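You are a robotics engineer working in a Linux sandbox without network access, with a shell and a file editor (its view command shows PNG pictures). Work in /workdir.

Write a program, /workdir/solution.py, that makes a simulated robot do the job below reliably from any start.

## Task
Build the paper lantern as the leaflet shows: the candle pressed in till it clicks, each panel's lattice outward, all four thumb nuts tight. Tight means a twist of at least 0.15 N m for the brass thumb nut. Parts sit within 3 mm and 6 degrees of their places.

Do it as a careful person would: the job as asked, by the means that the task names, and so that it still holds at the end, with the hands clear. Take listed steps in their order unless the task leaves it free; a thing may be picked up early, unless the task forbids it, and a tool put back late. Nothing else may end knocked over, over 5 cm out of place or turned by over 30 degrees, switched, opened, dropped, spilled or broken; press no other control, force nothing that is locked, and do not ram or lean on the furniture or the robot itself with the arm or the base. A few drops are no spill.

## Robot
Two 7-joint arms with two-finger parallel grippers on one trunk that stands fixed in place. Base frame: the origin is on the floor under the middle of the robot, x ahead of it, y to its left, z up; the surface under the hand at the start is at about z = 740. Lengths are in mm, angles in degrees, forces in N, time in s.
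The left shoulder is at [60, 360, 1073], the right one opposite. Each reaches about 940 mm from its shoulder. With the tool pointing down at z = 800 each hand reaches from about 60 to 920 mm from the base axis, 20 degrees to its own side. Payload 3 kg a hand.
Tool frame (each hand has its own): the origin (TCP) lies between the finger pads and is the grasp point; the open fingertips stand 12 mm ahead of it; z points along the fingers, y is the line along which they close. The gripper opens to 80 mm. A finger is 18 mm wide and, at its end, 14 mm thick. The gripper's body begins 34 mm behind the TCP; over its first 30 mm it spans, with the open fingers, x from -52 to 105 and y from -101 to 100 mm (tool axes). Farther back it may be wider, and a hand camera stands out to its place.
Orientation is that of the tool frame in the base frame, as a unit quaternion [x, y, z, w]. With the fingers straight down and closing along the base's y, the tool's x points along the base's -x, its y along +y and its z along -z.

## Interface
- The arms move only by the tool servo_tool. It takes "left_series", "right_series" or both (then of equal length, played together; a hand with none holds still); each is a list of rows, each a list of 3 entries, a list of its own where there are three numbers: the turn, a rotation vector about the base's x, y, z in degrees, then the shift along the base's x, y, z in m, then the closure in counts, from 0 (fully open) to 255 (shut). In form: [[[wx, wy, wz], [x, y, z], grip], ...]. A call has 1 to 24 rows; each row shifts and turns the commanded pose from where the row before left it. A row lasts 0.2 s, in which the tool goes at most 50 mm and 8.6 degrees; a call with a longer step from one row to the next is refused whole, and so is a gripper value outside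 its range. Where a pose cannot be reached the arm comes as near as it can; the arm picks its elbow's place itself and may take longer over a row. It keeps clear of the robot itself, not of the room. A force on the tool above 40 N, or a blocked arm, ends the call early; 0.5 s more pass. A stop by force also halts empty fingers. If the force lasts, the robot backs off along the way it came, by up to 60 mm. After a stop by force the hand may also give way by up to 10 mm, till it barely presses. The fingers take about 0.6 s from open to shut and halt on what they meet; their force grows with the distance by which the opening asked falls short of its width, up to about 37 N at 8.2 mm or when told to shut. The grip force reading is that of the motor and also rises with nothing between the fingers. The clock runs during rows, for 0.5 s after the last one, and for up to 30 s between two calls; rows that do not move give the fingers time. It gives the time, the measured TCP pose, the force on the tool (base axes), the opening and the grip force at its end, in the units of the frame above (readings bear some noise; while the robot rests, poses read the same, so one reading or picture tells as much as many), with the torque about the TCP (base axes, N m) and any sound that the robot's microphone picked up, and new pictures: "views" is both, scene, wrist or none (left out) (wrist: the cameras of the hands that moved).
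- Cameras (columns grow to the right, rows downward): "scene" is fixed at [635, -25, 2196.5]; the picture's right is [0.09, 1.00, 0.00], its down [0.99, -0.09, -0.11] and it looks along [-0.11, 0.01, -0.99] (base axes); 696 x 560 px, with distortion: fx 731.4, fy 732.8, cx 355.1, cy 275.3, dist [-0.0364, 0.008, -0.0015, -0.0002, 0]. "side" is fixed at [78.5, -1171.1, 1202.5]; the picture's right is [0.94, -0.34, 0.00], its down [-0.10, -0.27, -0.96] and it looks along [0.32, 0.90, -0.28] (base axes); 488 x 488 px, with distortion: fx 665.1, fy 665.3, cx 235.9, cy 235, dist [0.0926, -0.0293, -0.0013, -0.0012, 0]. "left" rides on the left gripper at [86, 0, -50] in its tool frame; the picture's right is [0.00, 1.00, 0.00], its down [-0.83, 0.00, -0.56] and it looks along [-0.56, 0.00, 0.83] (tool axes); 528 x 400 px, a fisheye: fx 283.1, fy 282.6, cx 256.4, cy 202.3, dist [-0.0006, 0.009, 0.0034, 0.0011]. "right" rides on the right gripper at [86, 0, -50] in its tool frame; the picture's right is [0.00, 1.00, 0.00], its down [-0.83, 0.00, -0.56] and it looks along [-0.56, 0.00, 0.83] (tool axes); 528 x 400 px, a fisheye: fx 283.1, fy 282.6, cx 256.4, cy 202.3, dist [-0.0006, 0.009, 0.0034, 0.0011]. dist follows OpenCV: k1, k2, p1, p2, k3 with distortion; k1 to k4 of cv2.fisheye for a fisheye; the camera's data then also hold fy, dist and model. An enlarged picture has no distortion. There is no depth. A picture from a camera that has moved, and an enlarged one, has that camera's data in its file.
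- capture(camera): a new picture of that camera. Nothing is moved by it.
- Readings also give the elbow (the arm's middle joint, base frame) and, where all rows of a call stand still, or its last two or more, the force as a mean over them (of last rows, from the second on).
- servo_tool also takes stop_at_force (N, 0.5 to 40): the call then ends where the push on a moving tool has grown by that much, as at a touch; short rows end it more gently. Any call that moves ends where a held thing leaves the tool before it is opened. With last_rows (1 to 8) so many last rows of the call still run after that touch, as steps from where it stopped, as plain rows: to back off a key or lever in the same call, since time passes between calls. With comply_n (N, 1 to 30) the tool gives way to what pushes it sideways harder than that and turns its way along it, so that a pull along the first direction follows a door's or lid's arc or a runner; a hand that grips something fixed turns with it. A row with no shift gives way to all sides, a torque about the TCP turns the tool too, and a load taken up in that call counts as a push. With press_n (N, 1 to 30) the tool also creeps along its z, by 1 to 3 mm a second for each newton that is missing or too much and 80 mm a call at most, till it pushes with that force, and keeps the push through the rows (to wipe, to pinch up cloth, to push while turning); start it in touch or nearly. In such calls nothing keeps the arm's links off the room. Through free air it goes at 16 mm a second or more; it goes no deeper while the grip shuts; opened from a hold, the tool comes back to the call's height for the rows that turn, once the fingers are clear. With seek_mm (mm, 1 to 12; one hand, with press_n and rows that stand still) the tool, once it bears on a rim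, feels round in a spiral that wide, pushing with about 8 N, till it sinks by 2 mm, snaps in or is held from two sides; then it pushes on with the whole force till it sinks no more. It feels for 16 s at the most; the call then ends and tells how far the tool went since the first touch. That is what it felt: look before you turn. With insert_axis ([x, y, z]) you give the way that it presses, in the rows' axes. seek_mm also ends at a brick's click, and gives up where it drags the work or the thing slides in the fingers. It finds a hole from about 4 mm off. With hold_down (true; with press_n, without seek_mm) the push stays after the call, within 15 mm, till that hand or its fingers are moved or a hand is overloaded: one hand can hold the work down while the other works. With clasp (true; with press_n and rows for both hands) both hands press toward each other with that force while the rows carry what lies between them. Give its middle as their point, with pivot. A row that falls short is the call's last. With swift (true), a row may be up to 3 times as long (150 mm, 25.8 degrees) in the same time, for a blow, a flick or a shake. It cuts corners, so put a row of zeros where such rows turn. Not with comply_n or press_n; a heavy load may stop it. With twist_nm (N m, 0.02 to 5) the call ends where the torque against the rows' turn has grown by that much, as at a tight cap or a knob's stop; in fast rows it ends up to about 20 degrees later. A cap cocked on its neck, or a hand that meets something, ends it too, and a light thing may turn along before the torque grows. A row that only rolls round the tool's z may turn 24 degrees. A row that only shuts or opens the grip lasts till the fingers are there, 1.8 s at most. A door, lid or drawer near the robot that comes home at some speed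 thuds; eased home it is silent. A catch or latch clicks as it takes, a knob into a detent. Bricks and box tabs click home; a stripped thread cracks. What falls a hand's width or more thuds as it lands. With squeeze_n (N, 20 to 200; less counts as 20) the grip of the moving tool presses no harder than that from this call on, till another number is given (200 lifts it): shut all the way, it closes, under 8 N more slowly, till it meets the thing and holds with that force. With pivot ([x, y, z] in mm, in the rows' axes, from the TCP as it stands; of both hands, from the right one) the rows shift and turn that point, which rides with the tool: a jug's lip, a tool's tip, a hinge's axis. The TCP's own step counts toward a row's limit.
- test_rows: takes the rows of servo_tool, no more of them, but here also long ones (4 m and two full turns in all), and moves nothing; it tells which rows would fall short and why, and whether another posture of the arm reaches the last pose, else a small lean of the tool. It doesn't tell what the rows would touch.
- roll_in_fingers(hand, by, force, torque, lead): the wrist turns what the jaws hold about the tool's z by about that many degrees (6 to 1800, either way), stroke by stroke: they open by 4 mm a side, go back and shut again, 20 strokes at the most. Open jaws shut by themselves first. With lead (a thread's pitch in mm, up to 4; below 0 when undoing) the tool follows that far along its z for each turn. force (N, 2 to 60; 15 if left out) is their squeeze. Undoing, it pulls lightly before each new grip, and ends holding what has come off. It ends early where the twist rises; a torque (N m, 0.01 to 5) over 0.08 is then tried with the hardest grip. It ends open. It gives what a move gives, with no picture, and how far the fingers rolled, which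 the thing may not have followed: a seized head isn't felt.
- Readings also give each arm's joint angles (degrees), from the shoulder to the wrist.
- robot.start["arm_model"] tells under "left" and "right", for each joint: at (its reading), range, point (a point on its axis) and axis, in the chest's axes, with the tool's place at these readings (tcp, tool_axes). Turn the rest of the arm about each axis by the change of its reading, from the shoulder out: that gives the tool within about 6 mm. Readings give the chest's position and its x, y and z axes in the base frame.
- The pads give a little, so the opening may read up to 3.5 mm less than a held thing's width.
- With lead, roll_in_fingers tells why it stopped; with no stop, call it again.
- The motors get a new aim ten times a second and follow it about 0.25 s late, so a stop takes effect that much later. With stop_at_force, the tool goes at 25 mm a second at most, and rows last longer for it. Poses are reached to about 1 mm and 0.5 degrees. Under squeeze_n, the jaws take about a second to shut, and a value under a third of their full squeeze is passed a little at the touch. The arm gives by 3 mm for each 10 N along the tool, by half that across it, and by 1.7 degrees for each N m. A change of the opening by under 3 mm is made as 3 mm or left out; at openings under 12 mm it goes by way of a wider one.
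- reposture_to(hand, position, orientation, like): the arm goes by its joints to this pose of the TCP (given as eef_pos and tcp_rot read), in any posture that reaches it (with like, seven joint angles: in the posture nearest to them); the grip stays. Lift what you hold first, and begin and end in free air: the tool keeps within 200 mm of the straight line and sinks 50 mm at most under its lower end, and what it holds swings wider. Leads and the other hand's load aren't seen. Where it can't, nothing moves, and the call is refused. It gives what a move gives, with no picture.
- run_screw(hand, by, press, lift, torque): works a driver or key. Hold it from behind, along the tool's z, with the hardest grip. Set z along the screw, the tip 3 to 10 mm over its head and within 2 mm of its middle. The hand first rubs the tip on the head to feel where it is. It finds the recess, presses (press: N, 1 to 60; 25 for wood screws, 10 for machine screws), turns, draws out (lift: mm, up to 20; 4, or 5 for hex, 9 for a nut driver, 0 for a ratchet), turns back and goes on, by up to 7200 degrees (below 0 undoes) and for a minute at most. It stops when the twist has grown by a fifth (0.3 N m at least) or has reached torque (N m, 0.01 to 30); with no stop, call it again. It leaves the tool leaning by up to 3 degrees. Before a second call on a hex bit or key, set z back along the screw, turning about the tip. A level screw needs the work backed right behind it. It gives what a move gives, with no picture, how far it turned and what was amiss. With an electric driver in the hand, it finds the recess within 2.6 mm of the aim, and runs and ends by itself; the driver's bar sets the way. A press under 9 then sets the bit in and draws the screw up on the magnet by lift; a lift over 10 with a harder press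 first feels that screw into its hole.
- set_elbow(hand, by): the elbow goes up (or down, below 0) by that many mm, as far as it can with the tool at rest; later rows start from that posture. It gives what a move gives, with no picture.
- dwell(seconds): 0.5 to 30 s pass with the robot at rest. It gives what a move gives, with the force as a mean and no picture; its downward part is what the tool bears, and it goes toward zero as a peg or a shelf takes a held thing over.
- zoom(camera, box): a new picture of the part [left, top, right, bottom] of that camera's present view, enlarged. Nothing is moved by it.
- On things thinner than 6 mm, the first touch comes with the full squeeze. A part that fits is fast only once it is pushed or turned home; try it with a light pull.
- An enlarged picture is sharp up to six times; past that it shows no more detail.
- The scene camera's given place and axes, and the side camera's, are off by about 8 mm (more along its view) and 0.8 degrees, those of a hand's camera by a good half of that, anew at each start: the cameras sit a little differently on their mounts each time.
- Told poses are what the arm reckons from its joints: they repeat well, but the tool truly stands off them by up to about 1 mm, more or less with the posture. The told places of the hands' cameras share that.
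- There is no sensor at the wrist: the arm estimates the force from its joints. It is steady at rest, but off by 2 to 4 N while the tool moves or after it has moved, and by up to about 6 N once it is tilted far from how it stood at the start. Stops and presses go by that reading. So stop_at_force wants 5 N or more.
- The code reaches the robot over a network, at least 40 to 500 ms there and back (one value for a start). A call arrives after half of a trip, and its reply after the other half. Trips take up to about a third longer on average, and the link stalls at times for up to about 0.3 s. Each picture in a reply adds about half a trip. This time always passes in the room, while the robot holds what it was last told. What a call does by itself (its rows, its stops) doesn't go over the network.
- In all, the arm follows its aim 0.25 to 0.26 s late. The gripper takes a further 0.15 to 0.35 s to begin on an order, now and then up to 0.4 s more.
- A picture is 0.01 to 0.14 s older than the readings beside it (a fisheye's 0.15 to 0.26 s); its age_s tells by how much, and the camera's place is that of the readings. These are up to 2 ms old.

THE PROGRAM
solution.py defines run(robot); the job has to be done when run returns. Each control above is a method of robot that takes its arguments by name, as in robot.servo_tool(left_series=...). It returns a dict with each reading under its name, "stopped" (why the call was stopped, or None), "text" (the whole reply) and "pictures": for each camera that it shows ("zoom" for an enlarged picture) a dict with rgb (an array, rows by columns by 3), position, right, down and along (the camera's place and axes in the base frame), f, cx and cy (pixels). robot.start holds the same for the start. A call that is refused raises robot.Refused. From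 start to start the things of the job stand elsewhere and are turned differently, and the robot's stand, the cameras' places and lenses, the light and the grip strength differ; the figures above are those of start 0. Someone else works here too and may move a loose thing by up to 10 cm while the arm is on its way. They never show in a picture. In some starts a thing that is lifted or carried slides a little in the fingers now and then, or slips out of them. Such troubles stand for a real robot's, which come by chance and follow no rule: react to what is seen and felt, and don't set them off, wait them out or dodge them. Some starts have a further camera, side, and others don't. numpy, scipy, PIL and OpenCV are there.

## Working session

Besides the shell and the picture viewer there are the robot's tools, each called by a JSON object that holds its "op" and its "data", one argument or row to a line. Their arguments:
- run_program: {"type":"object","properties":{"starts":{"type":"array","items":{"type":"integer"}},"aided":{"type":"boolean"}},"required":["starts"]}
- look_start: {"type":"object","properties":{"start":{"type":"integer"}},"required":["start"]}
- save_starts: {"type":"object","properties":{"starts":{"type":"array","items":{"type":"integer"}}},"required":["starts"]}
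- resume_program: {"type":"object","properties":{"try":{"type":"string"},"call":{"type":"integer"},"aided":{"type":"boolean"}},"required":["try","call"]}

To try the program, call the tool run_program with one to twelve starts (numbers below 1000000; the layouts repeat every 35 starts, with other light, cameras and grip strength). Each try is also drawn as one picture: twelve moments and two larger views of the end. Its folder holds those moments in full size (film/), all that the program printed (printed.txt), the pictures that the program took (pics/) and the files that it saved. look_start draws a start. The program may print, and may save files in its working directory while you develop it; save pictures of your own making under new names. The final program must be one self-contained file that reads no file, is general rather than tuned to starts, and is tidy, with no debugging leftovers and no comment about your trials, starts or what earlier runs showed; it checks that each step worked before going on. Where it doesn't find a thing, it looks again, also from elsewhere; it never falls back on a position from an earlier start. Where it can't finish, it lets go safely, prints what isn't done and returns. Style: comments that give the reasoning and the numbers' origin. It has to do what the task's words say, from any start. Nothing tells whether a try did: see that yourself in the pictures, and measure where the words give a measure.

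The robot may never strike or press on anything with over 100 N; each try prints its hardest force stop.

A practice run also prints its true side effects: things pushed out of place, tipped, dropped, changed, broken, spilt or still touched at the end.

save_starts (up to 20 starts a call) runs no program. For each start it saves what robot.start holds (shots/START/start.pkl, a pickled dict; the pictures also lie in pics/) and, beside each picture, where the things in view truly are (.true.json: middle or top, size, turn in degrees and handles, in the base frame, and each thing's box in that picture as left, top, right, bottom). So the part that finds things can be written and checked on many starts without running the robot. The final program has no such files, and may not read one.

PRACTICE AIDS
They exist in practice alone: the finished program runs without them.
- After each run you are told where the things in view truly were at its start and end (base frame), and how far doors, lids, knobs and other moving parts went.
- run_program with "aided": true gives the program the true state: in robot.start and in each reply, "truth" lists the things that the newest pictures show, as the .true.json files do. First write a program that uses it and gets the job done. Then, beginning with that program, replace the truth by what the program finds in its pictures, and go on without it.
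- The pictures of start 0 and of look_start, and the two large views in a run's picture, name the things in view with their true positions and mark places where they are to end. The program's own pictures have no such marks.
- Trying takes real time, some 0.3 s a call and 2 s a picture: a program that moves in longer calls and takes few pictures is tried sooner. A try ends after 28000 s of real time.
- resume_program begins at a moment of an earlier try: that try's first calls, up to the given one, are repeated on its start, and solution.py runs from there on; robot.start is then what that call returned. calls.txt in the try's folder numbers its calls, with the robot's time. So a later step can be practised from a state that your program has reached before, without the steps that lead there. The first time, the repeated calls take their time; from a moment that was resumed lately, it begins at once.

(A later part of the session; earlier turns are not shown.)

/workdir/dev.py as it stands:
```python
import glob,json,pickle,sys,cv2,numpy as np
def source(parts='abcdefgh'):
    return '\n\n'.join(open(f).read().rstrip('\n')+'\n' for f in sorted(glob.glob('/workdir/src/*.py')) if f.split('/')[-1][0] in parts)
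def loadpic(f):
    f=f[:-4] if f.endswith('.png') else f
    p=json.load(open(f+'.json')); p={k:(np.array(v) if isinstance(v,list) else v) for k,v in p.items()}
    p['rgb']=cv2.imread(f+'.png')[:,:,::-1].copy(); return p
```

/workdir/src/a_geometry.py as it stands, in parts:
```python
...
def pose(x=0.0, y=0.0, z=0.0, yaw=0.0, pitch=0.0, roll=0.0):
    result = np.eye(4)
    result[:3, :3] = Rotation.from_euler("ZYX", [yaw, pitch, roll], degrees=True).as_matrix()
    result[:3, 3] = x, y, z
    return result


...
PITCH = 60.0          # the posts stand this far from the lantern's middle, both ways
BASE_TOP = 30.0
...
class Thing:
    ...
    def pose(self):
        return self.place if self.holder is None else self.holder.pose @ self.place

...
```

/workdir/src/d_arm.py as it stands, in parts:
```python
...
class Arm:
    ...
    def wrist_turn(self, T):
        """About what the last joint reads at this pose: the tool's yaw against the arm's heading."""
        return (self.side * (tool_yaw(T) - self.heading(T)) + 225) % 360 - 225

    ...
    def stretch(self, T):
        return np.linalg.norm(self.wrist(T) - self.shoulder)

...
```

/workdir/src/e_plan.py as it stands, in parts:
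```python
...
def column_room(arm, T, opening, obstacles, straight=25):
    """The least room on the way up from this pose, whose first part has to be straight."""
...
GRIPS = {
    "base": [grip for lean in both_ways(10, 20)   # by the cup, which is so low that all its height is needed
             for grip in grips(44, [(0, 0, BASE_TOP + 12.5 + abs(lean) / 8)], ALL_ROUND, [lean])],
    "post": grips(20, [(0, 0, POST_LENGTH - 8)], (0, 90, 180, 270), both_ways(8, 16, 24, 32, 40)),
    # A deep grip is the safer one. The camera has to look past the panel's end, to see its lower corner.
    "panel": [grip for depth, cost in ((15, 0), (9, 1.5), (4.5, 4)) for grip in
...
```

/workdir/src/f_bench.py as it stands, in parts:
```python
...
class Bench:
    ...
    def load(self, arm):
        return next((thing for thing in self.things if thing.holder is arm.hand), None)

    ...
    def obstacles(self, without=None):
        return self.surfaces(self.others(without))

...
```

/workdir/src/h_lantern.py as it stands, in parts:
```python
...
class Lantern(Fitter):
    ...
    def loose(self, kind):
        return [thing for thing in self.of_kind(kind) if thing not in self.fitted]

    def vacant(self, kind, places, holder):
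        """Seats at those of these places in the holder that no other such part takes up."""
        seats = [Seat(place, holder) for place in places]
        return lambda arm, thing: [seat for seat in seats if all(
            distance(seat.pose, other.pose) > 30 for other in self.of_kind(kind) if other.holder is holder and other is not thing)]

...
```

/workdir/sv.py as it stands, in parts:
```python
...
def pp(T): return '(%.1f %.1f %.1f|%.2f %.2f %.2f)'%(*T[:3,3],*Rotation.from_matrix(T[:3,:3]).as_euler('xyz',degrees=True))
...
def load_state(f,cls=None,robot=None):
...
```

```bash
cd /workdir && cat > t_d4.py <<'EOF'
from sv import *
b=load_state('runs/035_start24/step359.pkl')
th,=b.loose('panel'); print(pp(th.pose), pp(b.base.pose))
seats=b.vacant('panel',[pose(yaw=90 * k) @ pose(0, -PITCH, BASE_TOP) for k in range(4)],b.base)(None,th); s=seats[0]; print(pp(s.pose))
ob=b.obstacles(th)
for a in b.arms:
  for g in GRIPS['panel']:
    if g.cost<1.7:
        T=th.pose@g.place; E=s.pose@g.place
        print(a.name,pp(g.place),round(a.stretch(T)),round(a.wrist_turn(T)),round(column_room(a,T,g.opening,ob),1),'|',round(a.stretch(E)),round(a.wrist_turn(E)),round(column_room(a,E,g.opening,ob,158),1))
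EOF
python3 t_d4.py; python3 - <<'EOF'
import pickle,numpy as np
s=pickle.load(open('/workdir/shots/0/start.pkl','rb'))
m=s['arm_model']; print(m.keys()); print(m['right'])
EOF
```

```text
(800.0 130.4 748.0|-2.12 0.00 -88.14) (485.9 25.6 740.0|0.00 0.00 51.27)
(532.7 -11.9 770.0|0.00 0.00 51.27)
right (0.0 0.0 114.0|180.00 0.00 180.00) 810 122 0.0 | 499 -15 3.2
right (0.0 0.0 114.0|180.00 -8.00 180.00) 795 122 0.0 | 528 -15 0.0
right (0.0 0.0 114.0|180.00 8.00 180.00) 826 122 0.0 | 472 -15 12.2
right (0.0 0.0 114.0|180.00 0.00 -0.00) 810 -58 0.0 | 499 -195 3.5
right (0.0 0.0 114.0|180.00 -8.00 -0.00) 826 -58 0.0 | 472 -195 0.0
right (0.0 0.0 114.0|180.00 8.00 -0.00) 795 -58 0.0 | 528 -195 13.0
right (-15.0 0.0 114.0|180.00 0.00 180.00) 818 122 0.0 | 485 -15 14.1
right (-15.0 0.0 114.0|180.00 -8.00 180.00) 803 122 0.0 | 514 -15 9.2
right (-15.0 0.0 114.0|180.00 8.00 180.00) 834 122 0.0 | 458 -15 7.1
right (-15.0 0.0 114.0|180.00 0.00 -0.00) 818 -58 0.0 | 485 -195 3.0
right (-15.0 0.0 114.0|180.00 8.00 -0.00) 803 -58 0.0 | 514 -195 0.0
right (15.0 0.0 114.0|180.00 0.00 180.00) 802 121 0.0 | 514 -15 3.0
right (15.0 0.0 114.0|180.00 8.00 180.00) 818 121 0.0 | 486 -15 0.0
right (15.0 0.0 114.0|180.00 0.00 -0.00) 802 -59 0.0 | 514 -195 13.6
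right (15.0 0.0 114.0|180.00 -8.00 -0.00) 818 -59 0.0 | 486 -195 9.7
right (15.0 0.0 114.0|180.00 8.00 -0.00) 788 -59 0.0 | 543 -195 6.6
right (-30.0 0.0 114.0|180.00 0.00 180.00) 826 123 0.0 | 470 -16 5.0
right (30.0 0.0 114.0|180.00 0.00 -0.00) 795 -60 0.0 | 528 -194 5.0
right (0.0 0.0 120.0|180.00 0.00 180.00) 810 122 0.0 | 500 -15 9.1
right (0.0 0.0 120.0|180.00 0.00 -0.00) 810 -58 0.0 | 500 -195 9.2
left (0.0 0.0 114.0|180.00 0.00 180.00) 698 -71 0.0 | 514 89 3.2
left (0.0 0.0 114.0|180.00 -8.00 180.00) 708 -71 0.0 | 515 89 0.0
left (0.0 0.0 114.0|180.00 8.00 180.00) 689 -71 0.0 | 514 89 12.2
left (0.0 0.0 114.0|180.00 0.00 -0.00) 698 109 0.0 | 514 -91 3.5
left (0.0 0.0 114.0|180.00 -8.00 -0.00) 689 109 0.0 | 514 -91 0.0
left (0.0 0.0 114.0|180.00 8.00 -0.00) 708 109 0.0 | 515 -91 13.0
left (-15.0 0.0 114.0|180.00 0.00 180.00) 693 -72 0.0 | 514 91 14.1
left (-15.0 0.0 114.0|180.00 -8.00 180.00) 703 -72 0.0 | 514 91 9.2
left (-15.0 0.0 114.0|180.00 8.00 180.00) 685 -72 0.0 | 515 91 7.1
left (-15.0 0.0 114.0|180.00 0.00 -0.00) 693 108 0.0 | 514 -89 3.0
left (-15.0 0.0 114.0|180.00 8.00 -0.00) 703 108 0.0 | 514 -89 0.0
left (15.0 0.0 114.0|180.00 0.00 180.00) 703 -70 0.0 | 514 88 3.0
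left (15.0 0.0 114.0|180.00 8.00 180.00) 694 -70 0.0 | 514 88 0.0
left (15.0 0.0 114.0|180.00 0.00 -0.00) 703 110 0.0 | 514 -92 13.6
left (15.0 0.0 114.0|180.00 -8.00 -0.00) 694 110 0.0 | 514 -92 9.7
left (15.0 0.0 114.0|180.00 8.00 -0.00) 714 110 0.0 | 516 -92 6.6
left (-30.0 0.0 114.0|180.00 0.00 180.00) 689 -73 0.0 | 514 92 5.0
left (30.0 0.0 114.0|180.00 0.00 -0.00) 708 111 0.0 | 515 -93 5.0
left (0.0 0.0 120.0|180.00 0.00 180.00) 698 -71 0.0 | 514 89 9.1
left (0.0 0.0 120.0|180.00 0.00 -0.00) 698 109 0.0 | 514 -91 9.2
dict_keys(['left', 'right'])
{'at': [12.75, -5.8, 5.27, 132.75, 0.78, 53.03, 17.75], 'range': [[-164.0, 164.0], [-99.0, 99.0], [-164.0, 164.0], [6.0, 174.0], [-164.0, 164.0], [-33.0, 179.0], [-209.0, 119.0]], 'point': [[60.0, -360.0, 0.0], [60.0, -360.0, 0.0], [28.9, -367.0, 314.4], [106.9, -341.6, 322.7], [446.4, -233.0, 157.7], [446.4, -233.0, 157.7], [530.2, -206.3, 50.7]], 'axis': [[0.0, 0.0, 1.0], [-0.2206, 0.9754, 0.0], [-0.0986, -0.0223, 0.9949], [-0.3088, 0.9511, -0.0093], [0.7616, 0.2414, -0.6014], [-0.3011, 0.9536, 0.0016], [-0.0004, 0.0015, -1.0]], 'slides': [False, False, False, False, False, False, False], 'tcp': [530.2, -206.2, -49.3], 'tool_axes': [[-1.0, 0.004, 0.0004], [0.004, 1.0, 0.0015], [-0.0004, 0.0015, -1.0]]}
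```

```bash
cd /workdir; ls; wc -l src/*; cp -r src src_ctx8; cat build.py ed.py
```

```text
build.py
cam.py
dev.py
devlayer.py
e1.py
e10.py
e11.py
e12.py
e13.py
e2.py
e3.py
e4.py
e5.py
e6.py
e7.py
e8.py
e9.py
ed.py
exp.py
explib.py
lib0.py
m.png
mont.py
o1.txt
pics
runs
shots
solution.py
src
src_ctx5
src_ctx7
start0
sv.py
t1.py
t_d2.py
t_d3.py
t_d4.py
t_dbg.py
t_fing.py
t_fing2.py
t_h.py
t_lay.py
t_plan.py
t_reach.py
t_srch.py
t_survey.py
t_sv.py
t_x.py
truth.py
tw.py
view
x_resume.py
x_survey.py
   225 src/a_geometry.py
   161 src/b_camera.py
   319 src/c_vision.py
   226 src/d_arm.py
   200 src/e_plan.py
   336 src/f_bench.py
   510 src/g_job.py
   283 src/h_lantern.py
  2260 total
import sys
from dev import source
s=source()
if len(sys.argv)>1: s+='\n\n'+open('devlayer.py').read()
if len(sys.argv)>2: s+='\n\n'+open(sys.argv[2]).read()
open('solution.py','w').write(s)
def sub(f,a,b,n=1):
    import glob
    f=glob.glob(f'/workdir/src/{f}*.py')[0] if len(f)==1 else f
    s=open(f).read(); assert s.count(a)>=1,(f,a); assert n==0 or s.count(a)==1,('twice',f,a); open(f,'w').write(s.replace(a,b))
def cut(f,start,end,new):
    "replace from start up to (not incl.) end"
    import glob
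    f=glob.glob(f'/workdir/src/{f}*.py')[0] if len(f)==1 else f
    s=open(f).read(); assert s.count(start)==1,(f,start,s.count(start)); i=s.index(start); j=len(s) if end is None else s.index(end,i+1)
    open(f,'w').write(s[:i]+new+s[j:])
```

```bash
cd /workdir; cat src/a_geometry.py src/d_arm.py
```

```text
"""Builds the paper lantern: candle, four posts, four panels, top frame, four thumb nuts.

The program keeps a model of every part (a few convex solids each). The hand cameras find the
parts by matching that model to their pictures, first coarsely by colour, then by edges. The same
model serves to choose grips that the arm can reach and that keep the hand off everything else.
Lengths are in mm, angles in degrees, forces in N; a pose is a 4 x 4 matrix.
"""
from contextlib import contextmanager
from itertools import islice

import cv2
import numpy as np
from scipy import ndimage
from scipy.spatial.distance import cdist
from scipy.spatial.transform import Rotation

# ---------------------------------------------------------------------------------------------
# Poses
# ---------------------------------------------------------------------------------------------


def pose(x=0.0, y=0.0, z=0.0, yaw=0.0, pitch=0.0, roll=0.0):
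    result = np.eye(4)
    result[:3, :3] = Rotation.from_euler("ZYX", [yaw, pitch, roll], degrees=True).as_matrix()
    result[:3, 3] = x, y, z
    return result


def inverse(T):
    return np.linalg.inv(T)


def apply(T, points):
    return np.asarray(points, float) @ T[:3, :3].T + T[:3, 3]


def raised(T, height):
    return pose(z=height) @ T


def turned(T, yaw):
    """About the vertical through its own origin."""
    return pose(*T[:3, 3], yaw) @ pose(*-T[:3, 3]) @ T


def yaw_of(T):
    return np.degrees(np.arctan2(T[1, 0], T[0, 0]))


def tilt_of(T):
    return np.degrees(np.arccos(np.clip(T[2, 2], -1, 1)))


def turn_between(start, end):
    """The rotation vector (degrees, base axes) that turns one pose into the other."""
    return Rotation.from_matrix(end[:3, :3] @ start[:3, :3].T).as_rotvec(degrees=True)


def distance(a, b):
    """Between two poses, as seen from above."""
    return np.linalg.norm(a[:2, 3] - b[:2, 3])


def unit(vectors):
    return vectors / np.maximum(np.linalg.norm(vectors, axis=-1, keepdims=True), 1e-9)


def tool(x, y, z, yaw=0.0, lean=0.0):
    """The tool pointing down. At yaw 0 its camera is on the robot's side; a positive lean points
    the fingers away from the camera's side, which lowers the camera."""
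    return pose(x, y, z, yaw) @ pose(pitch=180 - lean)


def tool_yaw(T):
    return np.degrees(np.arctan2(-T[0, 1], T[1, 1]))


# ---------------------------------------------------------------------------------------------
# The parts, as measured in enlarged pictures
# ---------------------------------------------------------------------------------------------

TABLE = 740.0
GREEN, DARK, WOOD, PALE, BRASS, WHITE, BLACK, HAND = range(8)


class Solid:
    """An upright convex prism of one material."""

    def __init__(self, material, outline, bottom, top, spacing=2.5):
        self.material = material
        outline = np.asarray(outline, float)
        count = len(outline)
        low = np.c_[outline, np.full(count, bottom)]
        high = np.c_[outline, np.full(count, top)]
        sides = np.roll(low, -1, axis=0) - low
        self.corners = np.r_[low, high]
        self.normals = np.r_[unit(np.cross(sides, [0, 0, 1])), [[0, 0, -1], [0, 0, 1]]]
        self.offsets = np.r_[(self.normals[:count] * low).sum(1), -bottom, top]
        edges = zip(np.r_[low, high, low], np.r_[low + sides, high + sides, high])
        points, tangents = [], []
        for a, b in edges:
            length = np.linalg.norm(b - a)
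            samples = int(np.clip(length / spacing, 4 if count == 4 else 1, 30))
            if length > 0.9:
                points.append(a + np.outer((np.arange(samples) + 0.5) / samples, b - a))
                tangents.append(np.tile((b - a) / length, (samples, 1)))
        self.edge_points = np.concatenate(points) if points else np.empty((0, 3))
        self.edge_tangents = np.concatenate(tangents) if points else np.empty((0, 3))
        # What the hand has to keep off: the edges, and rings across the top.
        rim = self.edge_points[self.edge_points[:, 2] == top][::4]
        self.surface = np.concatenate([self.edge_points[::2], self.corners]
                                      + [rim + share * (high.mean(0) - rim) for share in (0.25, 0.5, 0.75)])


def box(material, x, y, z):
    """Each of x, y, z is a range, or a width around zero."""
    (x0, x1), (y0, y1), (z0, z1) = [(-r / 2, r / 2) if np.isscalar(r) else sorted(r) for r in (x, y, z)]
    return Solid(material, [(x0, y0), (x1, y0), (x1, y1), (x0, y1)], z0, z1)


def drum(material, diameter, z, x=0.0, y=0.0, spacing=2.5):
    count = int(np.clip(diameter * 1.5, 10, 32))
    angles = np.arange(count) * 2 * np.pi / count
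    radius = diameter / (1 + np.cos(np.pi / count))
    return Solid(material, np.c_[x + radius * np.cos(angles), y + radius * np.sin(angles)], *z, spacing)


PITCH = 60.0          # the posts stand this far from the lantern's middle, both ways
BASE_TOP = 30.0
CUP_RIM = 41.0
CANDLE_LENGTH = 55.0
POST_LENGTH = 130.0   # from the shoulder to the top of the wood
TENON = 18.0
STUD_TOP = 152.0      # over the post's shoulder
PANEL_HEIGHT = 129.0
FRAME_THICKNESS = 14.0
NUT_HEIGHT = 17.0
CORNERS = [(-1, -1), (1, -1), (1, 1), (-1, 1)]

# A part's origin is the middle of the face that it stands on; a post's is at its shoulder.
# A post's grooves face its +x and +y, a panel's lattice its -y, a candle's wick its +z.
SHAPES = {
    "base": [box(DARK, 150, 150, (0, BASE_TOP)), drum(BRASS, 44.5, (BASE_TOP, CUP_RIM))]
    + [box(BLACK, (53.5 * i, 66.5 * i), (53.5 * j, 66.5 * j), (29.9, 30.01)) for i, j in CORNERS],
    "candle": [drum(WHITE, 36, (2, CANDLE_LENGTH - 2)), drum(WHITE, 33, (0, CANDLE_LENGTH))],
    "post": [box(WOOD, 20, 20, (0, POST_LENGTH)), box(WOOD, 12, 12, (3 - TENON, 0)),
             drum(BRASS, 6, (POST_LENGTH, STUD_TOP - 1.5)), drum(BRASS, 3.6, (POST_LENGTH, STUD_TOP))],
    "stud": [drum(BRASS, 6, (POST_LENGTH, STUD_TOP - 1.5), spacing=0.7)],
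    "panel": [box(DARK, 109, (-2.25, 1.25), (0, PANEL_HEIGHT)), box(WHITE, 109, (1.25, 2.25), (0, PANEL_HEIGHT))],
    "frame": [box(DARK, 150, (49 * i, 75 * i), (0, FRAME_THICKNESS)) for i in (-1, 1)]
    + [box(DARK, (49 * i, 75 * i), 98, (0, FRAME_THICKNESS)) for i in (-1, 1)]
    + [drum(BLACK, 8, (13.9, 14.01), PITCH * i, PITCH * j) for i, j in CORNERS],
    "nut": [drum(BRASS, 24.2, (5, NUT_HEIGHT - 1.5)), drum(BRASS, 22, (4, NUT_HEIGHT)), drum(BRASS, 16, (0, 4)),
            drum(BLACK, 6.5, (-0.01, 0.1), spacing=0.7)],
    "post stand": [box(PALE, 110, 110, (0, 28))],
    "panel stand": [box(PALE, 135, 160, (0, 26))],
}


class Thing:
    """A part at a pose. One that sits in another (its holder) moves with that one; its home is
    the middle of its play there."""

    def __init__(self, kind, place, holder=None, solids=None):
        self.kind, self.place, self.home, self.holder = kind, place, place, holder
        self.aloft = False   # it has come to rest on or against something
        self.solids = SHAPES[kind] if solids is None else solids
        self.edge_points = np.concatenate([np.empty((0, 3))] + [solid.edge_points for solid in self.solids])
        self.edge_tangents = np.concatenate([np.empty((0, 3))] + [solid.edge_tangents for solid in self.solids])

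    @property
    def pose(self):
        return self.place if self.holder is None else self.holder.pose @ self.place

    @pose.setter
    def pose(self, T):
        self.place = T if self.holder is None else inverse(self.holder.pose) @ T

    def hand_to(self, holder):
        T = self.pose
        self.holder = holder
        self.pose = T

    def settle(self):
        """Onto the table, or home in its holder, so that the errors of many fits don't add up."""
        if self.holder:
            self.place = self.home
        elif not self.aloft:
            self.place = raised(self.place, TABLE - self.corners()[:, 2].min())

    def sit(self, seat):
        self.holder, self.place, self.home, self.aloft = seat.holder, seat.place, seat.place, False

    def turn_round(self, yaw):
        self.place, self.home = self.place @ pose(yaw=yaw), self.home @ pose(yaw=yaw)

    def sits_in(self, other):
        return self.holder is not None and (self.holder is other or self.holder.sits_in(other))

    def middle(self):
        corners = self.corners()
        return (corners.min(0) + corners.max(0)) / 2

    def corners(self):
        return apply(self.pose, np.concatenate([solid.corners for solid in self.solids]))


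def cast(origin, directions, things):
    """The material that each ray meets first (the table if nothing else), and how far off."""
    reach = np.full(len(directions), np.inf)
    material = np.full(len(directions), GREEN)
    for thing in things:
        back = inverse(thing.pose)
        start, rays = apply(back, origin), directions @ back[:3, :3].T
        for solid in thing.solids:
            middle = solid.corners.mean(0) - start
            radius = np.linalg.norm(solid.corners - start - middle, axis=1).max()
            near = np.flatnonzero(middle @ middle - (rays @ middle) ** 2 < radius ** 2)
            slope = rays[near] @ solid.normals.T
            steps = (solid.offsets - solid.normals @ start) / np.where(np.abs(slope) < 1e-9, 1e-9, slope)
            enter = np.where(slope < 0, steps, -np.inf).max(1)
            leave = np.where(slope >= 0, steps, np.inf).min(1)
            hit = (enter < leave) & (enter > 0) & (enter < reach[near])
            reach[near[hit]], material[near[hit]] = enter[hit], solid.material
    return material, reach
# ---------------------------------------------------------------------------------------------
# An arm
# ---------------------------------------------------------------------------------------------

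UPPER_ARM, FOREARM = 327.0, 393.0   # from the arm's model
EASY_STRETCH, FULL_STRETCH = 708.0, 716.5   # straight, they make 719
STRIDE = 35.0                       # a row may go 50 mm and 8.6 degrees


class Setback(Exception):
    """A step did not work out; it may be tried again."""


def between(start, end, share):
    result = np.eye(4)
    result[:3, :3] = Rotation.from_rotvec(turn_between(start, end) * share, degrees=True).as_matrix() @ start[:3, :3]
    result[:3, 3] = start[:3, 3] + (end[:3, 3] - start[:3, 3]) * share
    return result


def line(start, end, step=STRIDE):
    """The poses on the straight way, one for each row."""
    count = int(max(np.linalg.norm(end[:3, 3] - start[:3, 3]) / step, np.linalg.norm(turn_between(start, end)) / 8)) + 1
    return [between(start, end, (k + 1) / count) for k in range(count)]


class Arm:
    def __init__(self, robot, name):
        self.robot, self.name = robot, name
        self.side = 1 if name == "left" else -1
        self.shoulder = np.array([60.0, 360.0 * self.side, 1073.0])
        self.hand = Thing("hand", np.eye(4), solids=[])      # holds what the fingers hold
        self.mount = Thing("camera", MOUNT, solids=[])
        self.balance = self.lens = None
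        self.own_view = self.tips = None                     # a picture of the fingertips, and their model
        self.closure = 0
        self.longest = EASY_STRETCH
        self.fork_radius = 50.5
        self.clicked = False                                 # whether a click has been heard yet
        self.read(robot.start)
        self.easy_posture = self.joints
        # Rows count from the pose last commanded, and the joints stick by up to 0.5 mm short of
        # that, so the commanded pose is kept apart from the measured one.
        self.aim = self.hand.pose

    def read(self, reply):
        measured = pose(*reply[self.name + "_eef_pos"])
        measured[:3, :3] = Rotation.from_quat(reply[self.name + "_tcp_rot"]).as_matrix()
        self.hand.pose = measured
        self.opening = reply[self.name + "_opening"]
        self.force = np.array(reply[self.name + "_ft_force"])
        self.torque = np.array(reply[self.name + "_ft_torque"])
        self.joints = list(reply[self.name + "_joint angles"])
        self.clicked |= "snap" in (reply.get("heard") or "")
        self.reply = reply

    def rows(self, path, start):
        return {self.name + "_series": [
            [turn_between(a, b).tolist(), ((b[:3, 3] - a[:3, 3]) / 1000).tolist(), self.closure]
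            for a, b in zip([start, *path], path)]}

    def follow(self, path, **options):
        """Goes through these poses; gives why it was stopped, or None."""
        for first in range(0, len(path), 24):
            part = path[first:first + 24]
            self.read(self.robot.servo_tool(**self.rows(part, self.aim), **options))
            if self.reply["stopped"]:
                self.aim = self.hand.pose
                if "forearm" in self.reply["stopped"]:   # it needs more room than was reckoned
                    self.fork_radius = min(self.fork_radius + 10, 82)
                return self.reply["stopped"]
            self.aim = part[-1]
        return None

    def move(self, target, step=STRIDE, **options):
        return self.follow(line(self.aim, target, step), **options)

    def travel(self, path):
        """Along a way that is meant to be free, till the arm is at rest."""
        stopped = self.follow([*path, path[-1]])
        if stopped:
            raise Setback(f"the {self.name} arm was stopped on its way: {stopped}")
        if np.linalg.norm(self.hand.pose[:3, 3] - self.aim[:3, 3]) > 8:
            self.aim = self.hand.pose
            raise Setback(f"the {self.name} arm fell short of its goal")

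    def steer_to(self, target, point=(0, 0, 0), tolerance=0.35):
        """Brings a point that rides with the tool over its place at the target pose. The joints
        stick short of their aim, so the aim is shifted by most of what is still missing."""
        lag = self.aim[:3, 3] - self.hand.pose[:3, 3]
        aim = pose(*lag) @ target
        for _ in range(6):
            stopped = self.follow([*line(self.aim, aim, 10), aim])
            if stopped:
                raise Setback(f"the {self.name} arm was stopped while it lined up: {stopped}")
            miss = apply(target, point) - apply(self.hand.pose, point)
            if np.linalg.norm(miss[:2]) < tolerance:
                break
            aim = pose(*0.7 * miss.clip(-3, 3)) @ aim
        if np.linalg.norm(miss) > 5:
            self.aim = self.hand.pose
            raise Setback(f"the {self.name} arm fell short while it lined up")

    def sink_to(self, target, force):
        """Straight down to the target's height or till it pushes with that force; gives how far
        over the target it ended."""
        self.move(raised(self.aim, target[2, 3] - self.hand.pose[2, 3]), 5, stop_at_force=force)
        return self.hand.pose[2, 3] - target[2, 3]

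    def open_to(self, width, **options):
        self.closure = int(round(255 * (1 - width / 80)))
        self.follow([self.aim], **options)

    def roll(self, by, torque):
        """Turns a nut down its thread of 1 mm; gives why that ended early, if it did. The fingers end open."""
        self.read(self.robot.roll_in_fingers(hand=self.name, by=by, force=15, torque=torque, lead=1.0))
        self.aim, self.closure = self.hand.pose, int(255 * (1 - self.opening / 80))
        return self.reply["stopped"] or ""

    def wound_up(self):
        """With the upper arm upright, the first and third joints can run against each other to their ends."""
        return max(abs(self.joints[0]), abs(self.joints[2])) > 80

    def unwind(self):
        self.read(self.robot.reposture_to(hand=self.name, position=self.aim[:3, 3].tolist(), like=self.easy_posture,
                                          orientation=Rotation.from_matrix(self.aim[:3, :3]).as_quat().tolist()))
        self.aim = self.hand.pose

    def mean_torque(self):
        """About the vertical. A single reading is off by some 0.07 N m."""
        return np.mean([self.robot.dwell(seconds=0.5)[self.name + "_ft_torque"][2] for _ in range(6)])

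    def outward(self, T):
        return unit(T[:2, 3] - self.shoulder[:2])

    def heading(self, T):
        return np.degrees(np.arctan2(*self.outward(T)[::-1]))

    def wrist_turn(self, T):
        """About what the last joint reads at this pose: the tool's yaw against the arm's heading."""
        return (self.side * (tool_yaw(T) - self.heading(T)) + 225) % 360 - 225

    def wrist(self, T):
        """It lies 207 mm behind the TCP and from there 88 mm across the tool, toward the shoulder."""
        behind = T[:3, 3] - 207 * T[:3, 2]
        inward = self.shoulder - behind
        return behind + 88 * unit(inward - (inward @ T[:3, 2]) * T[:3, 2])

    def stretch(self, T):
        return np.linalg.norm(self.wrist(T) - self.shoulder)

    def reaches(self, T):
        """The last joint turns from -209 to 119 degrees, and the one before lets the tool point up
        to 33 degrees farther out than the forearm; some of that is spared."""
        if not (230 < self.stretch(T) < self.longest + 1 and -198 < self.wrist_turn(T) < 108):
            return False
        wrist, toward_elbow = self.forearm(T, 1.0)
        return toward_elbow @ unit(wrist - apply(T, (0, 0, -207))) > np.sin(np.radians(-22))

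    def pulled_in(self, T):
        """The pose moved toward the shoulder as far as it takes to be in reach."""
        return pose(*-1.1 * max(self.stretch(T) - self.longest + 2, 0) * self.outward(T)) @ T

    def forearm(self, T, share=0.7):
        """From the wrist toward the elbow, which is taken to stand at this share of its full height."""
        wrist = self.wrist(T)
        span, back = np.linalg.norm(self.shoulder - wrist), unit(self.shoulder - wrist)
        rise = share * np.arccos(min(1.0, (FOREARM ** 2 + span ** 2 - UPPER_ARM ** 2) / (2 * FOREARM * span)))
        return wrist, np.cos(rise) * back + np.sin(rise) * unit(np.array([0, 0, 1]) - back[2] * back)

    def fork(self, T):
        """The forearm holds the wrist from the robot's inner side: the middles of balls that make up
        that bulge. The arm picks its elbow's place itself, which swings them round the tool."""
        behind = T[:3, 3] - 207 * T[:3, 2]
        back = unit(self.wrist(T) - behind)
        inner = self.side * np.cross(back, T[:3, 2])
        swung = np.outer(np.exp(1j * np.radians([5, -10, -25])), [88, 88 + 40j, 88 + 80j]).ravel()
        return behind + np.outer(swung.real, back) + np.outer(swung.imag, inner)

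    def across(self, start, end, bulge):
        """A way that turns the last joint within its range and bulges by this much (x, y)."""
        turn = self.side * (self.wrist_turn(end) - self.wrist_turn(start)) + self.heading(end) - self.heading(start)
        unturned = turned(end, -turn)
        count = 1 + int(max((np.linalg.norm(end[:3, 3] - start[:3, 3]) + 3 * np.linalg.norm(bulge)) / STRIDE,
                            (abs(turn) + np.linalg.norm(turn_between(start, unturned))) / 8))
        way = []
        for share in np.arange(1, count + 1) / count:
            T = turned(between(start, unturned, share), turn * share)
            way.append(pose(*bulge * np.sin(np.pi * share)) @ T)
        return way

    def lookout(self, point, turn, height, short=86.0):
        """The upright tool at this wrist turn and height, its camera that far short of the point."""
        yaw = self.heading(pose(*point)) + self.side * turn
        return self.pulled_in(pose(*point[:2], height, yaw) @ tool(MOUNT[0, 3] - short, 0, 0))

    def would_follow(self, *legs):
        """The robot's own word on a way. It takes 24 rows and two full turns, so it is told every
        few poses of each leg, and the leg's end."""
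        step = max(3, 1 + sum(map(len, legs)) // (24 - len(legs)))
        path = [T for leg in legs for T in leg[::-step][::-1]]
        turns = np.cumsum([np.linalg.norm(turn_between(a, b)) for a, b in zip([self.aim, *path], path)])
        verdict = self.robot.test_rows(**self.rows(path[:np.searchsorted(turns, 700)], self.aim))
        return not any("fall short" in key for key in verdict)

    def view(self, picture):
        if self.balance is None:
            self.balance, self.lens = colour_balance(picture), Lens(picture)
        view = View(picture, self.mount, self.balance, hand_solids(self.opening))
        self.hand.pose = view.tool   # the camera's data tell it with more digits
        return view

    def look(self):
        return self.view(self.robot.capture(camera=self.name)["pictures"][self.name])

    def zoom(self, points, margin=8):
        """An enlarged picture of these points, or the wide one if they fill most of it."""
        lens = self.lens
        pixels = lens.project(apply(inverse(self.hand.pose @ self.mount.pose), points))
        pixels = np.clip(pixels, 0, lens.size)
        half = np.maximum(np.ptp(pixels, axis=0) / 2 + margin, 36)
        if (half > 0.42 * lens.size).any():
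            return self.look()
        middle = np.clip((pixels.min(0) + pixels.max(0)) / 2, half, lens.size - half)
        part = [int(v) for v in (*(middle - half), *(middle + half))]
        return self.view(self.robot.zoom(camera=self.name, box=part)["pictures"]["zoom"])
```

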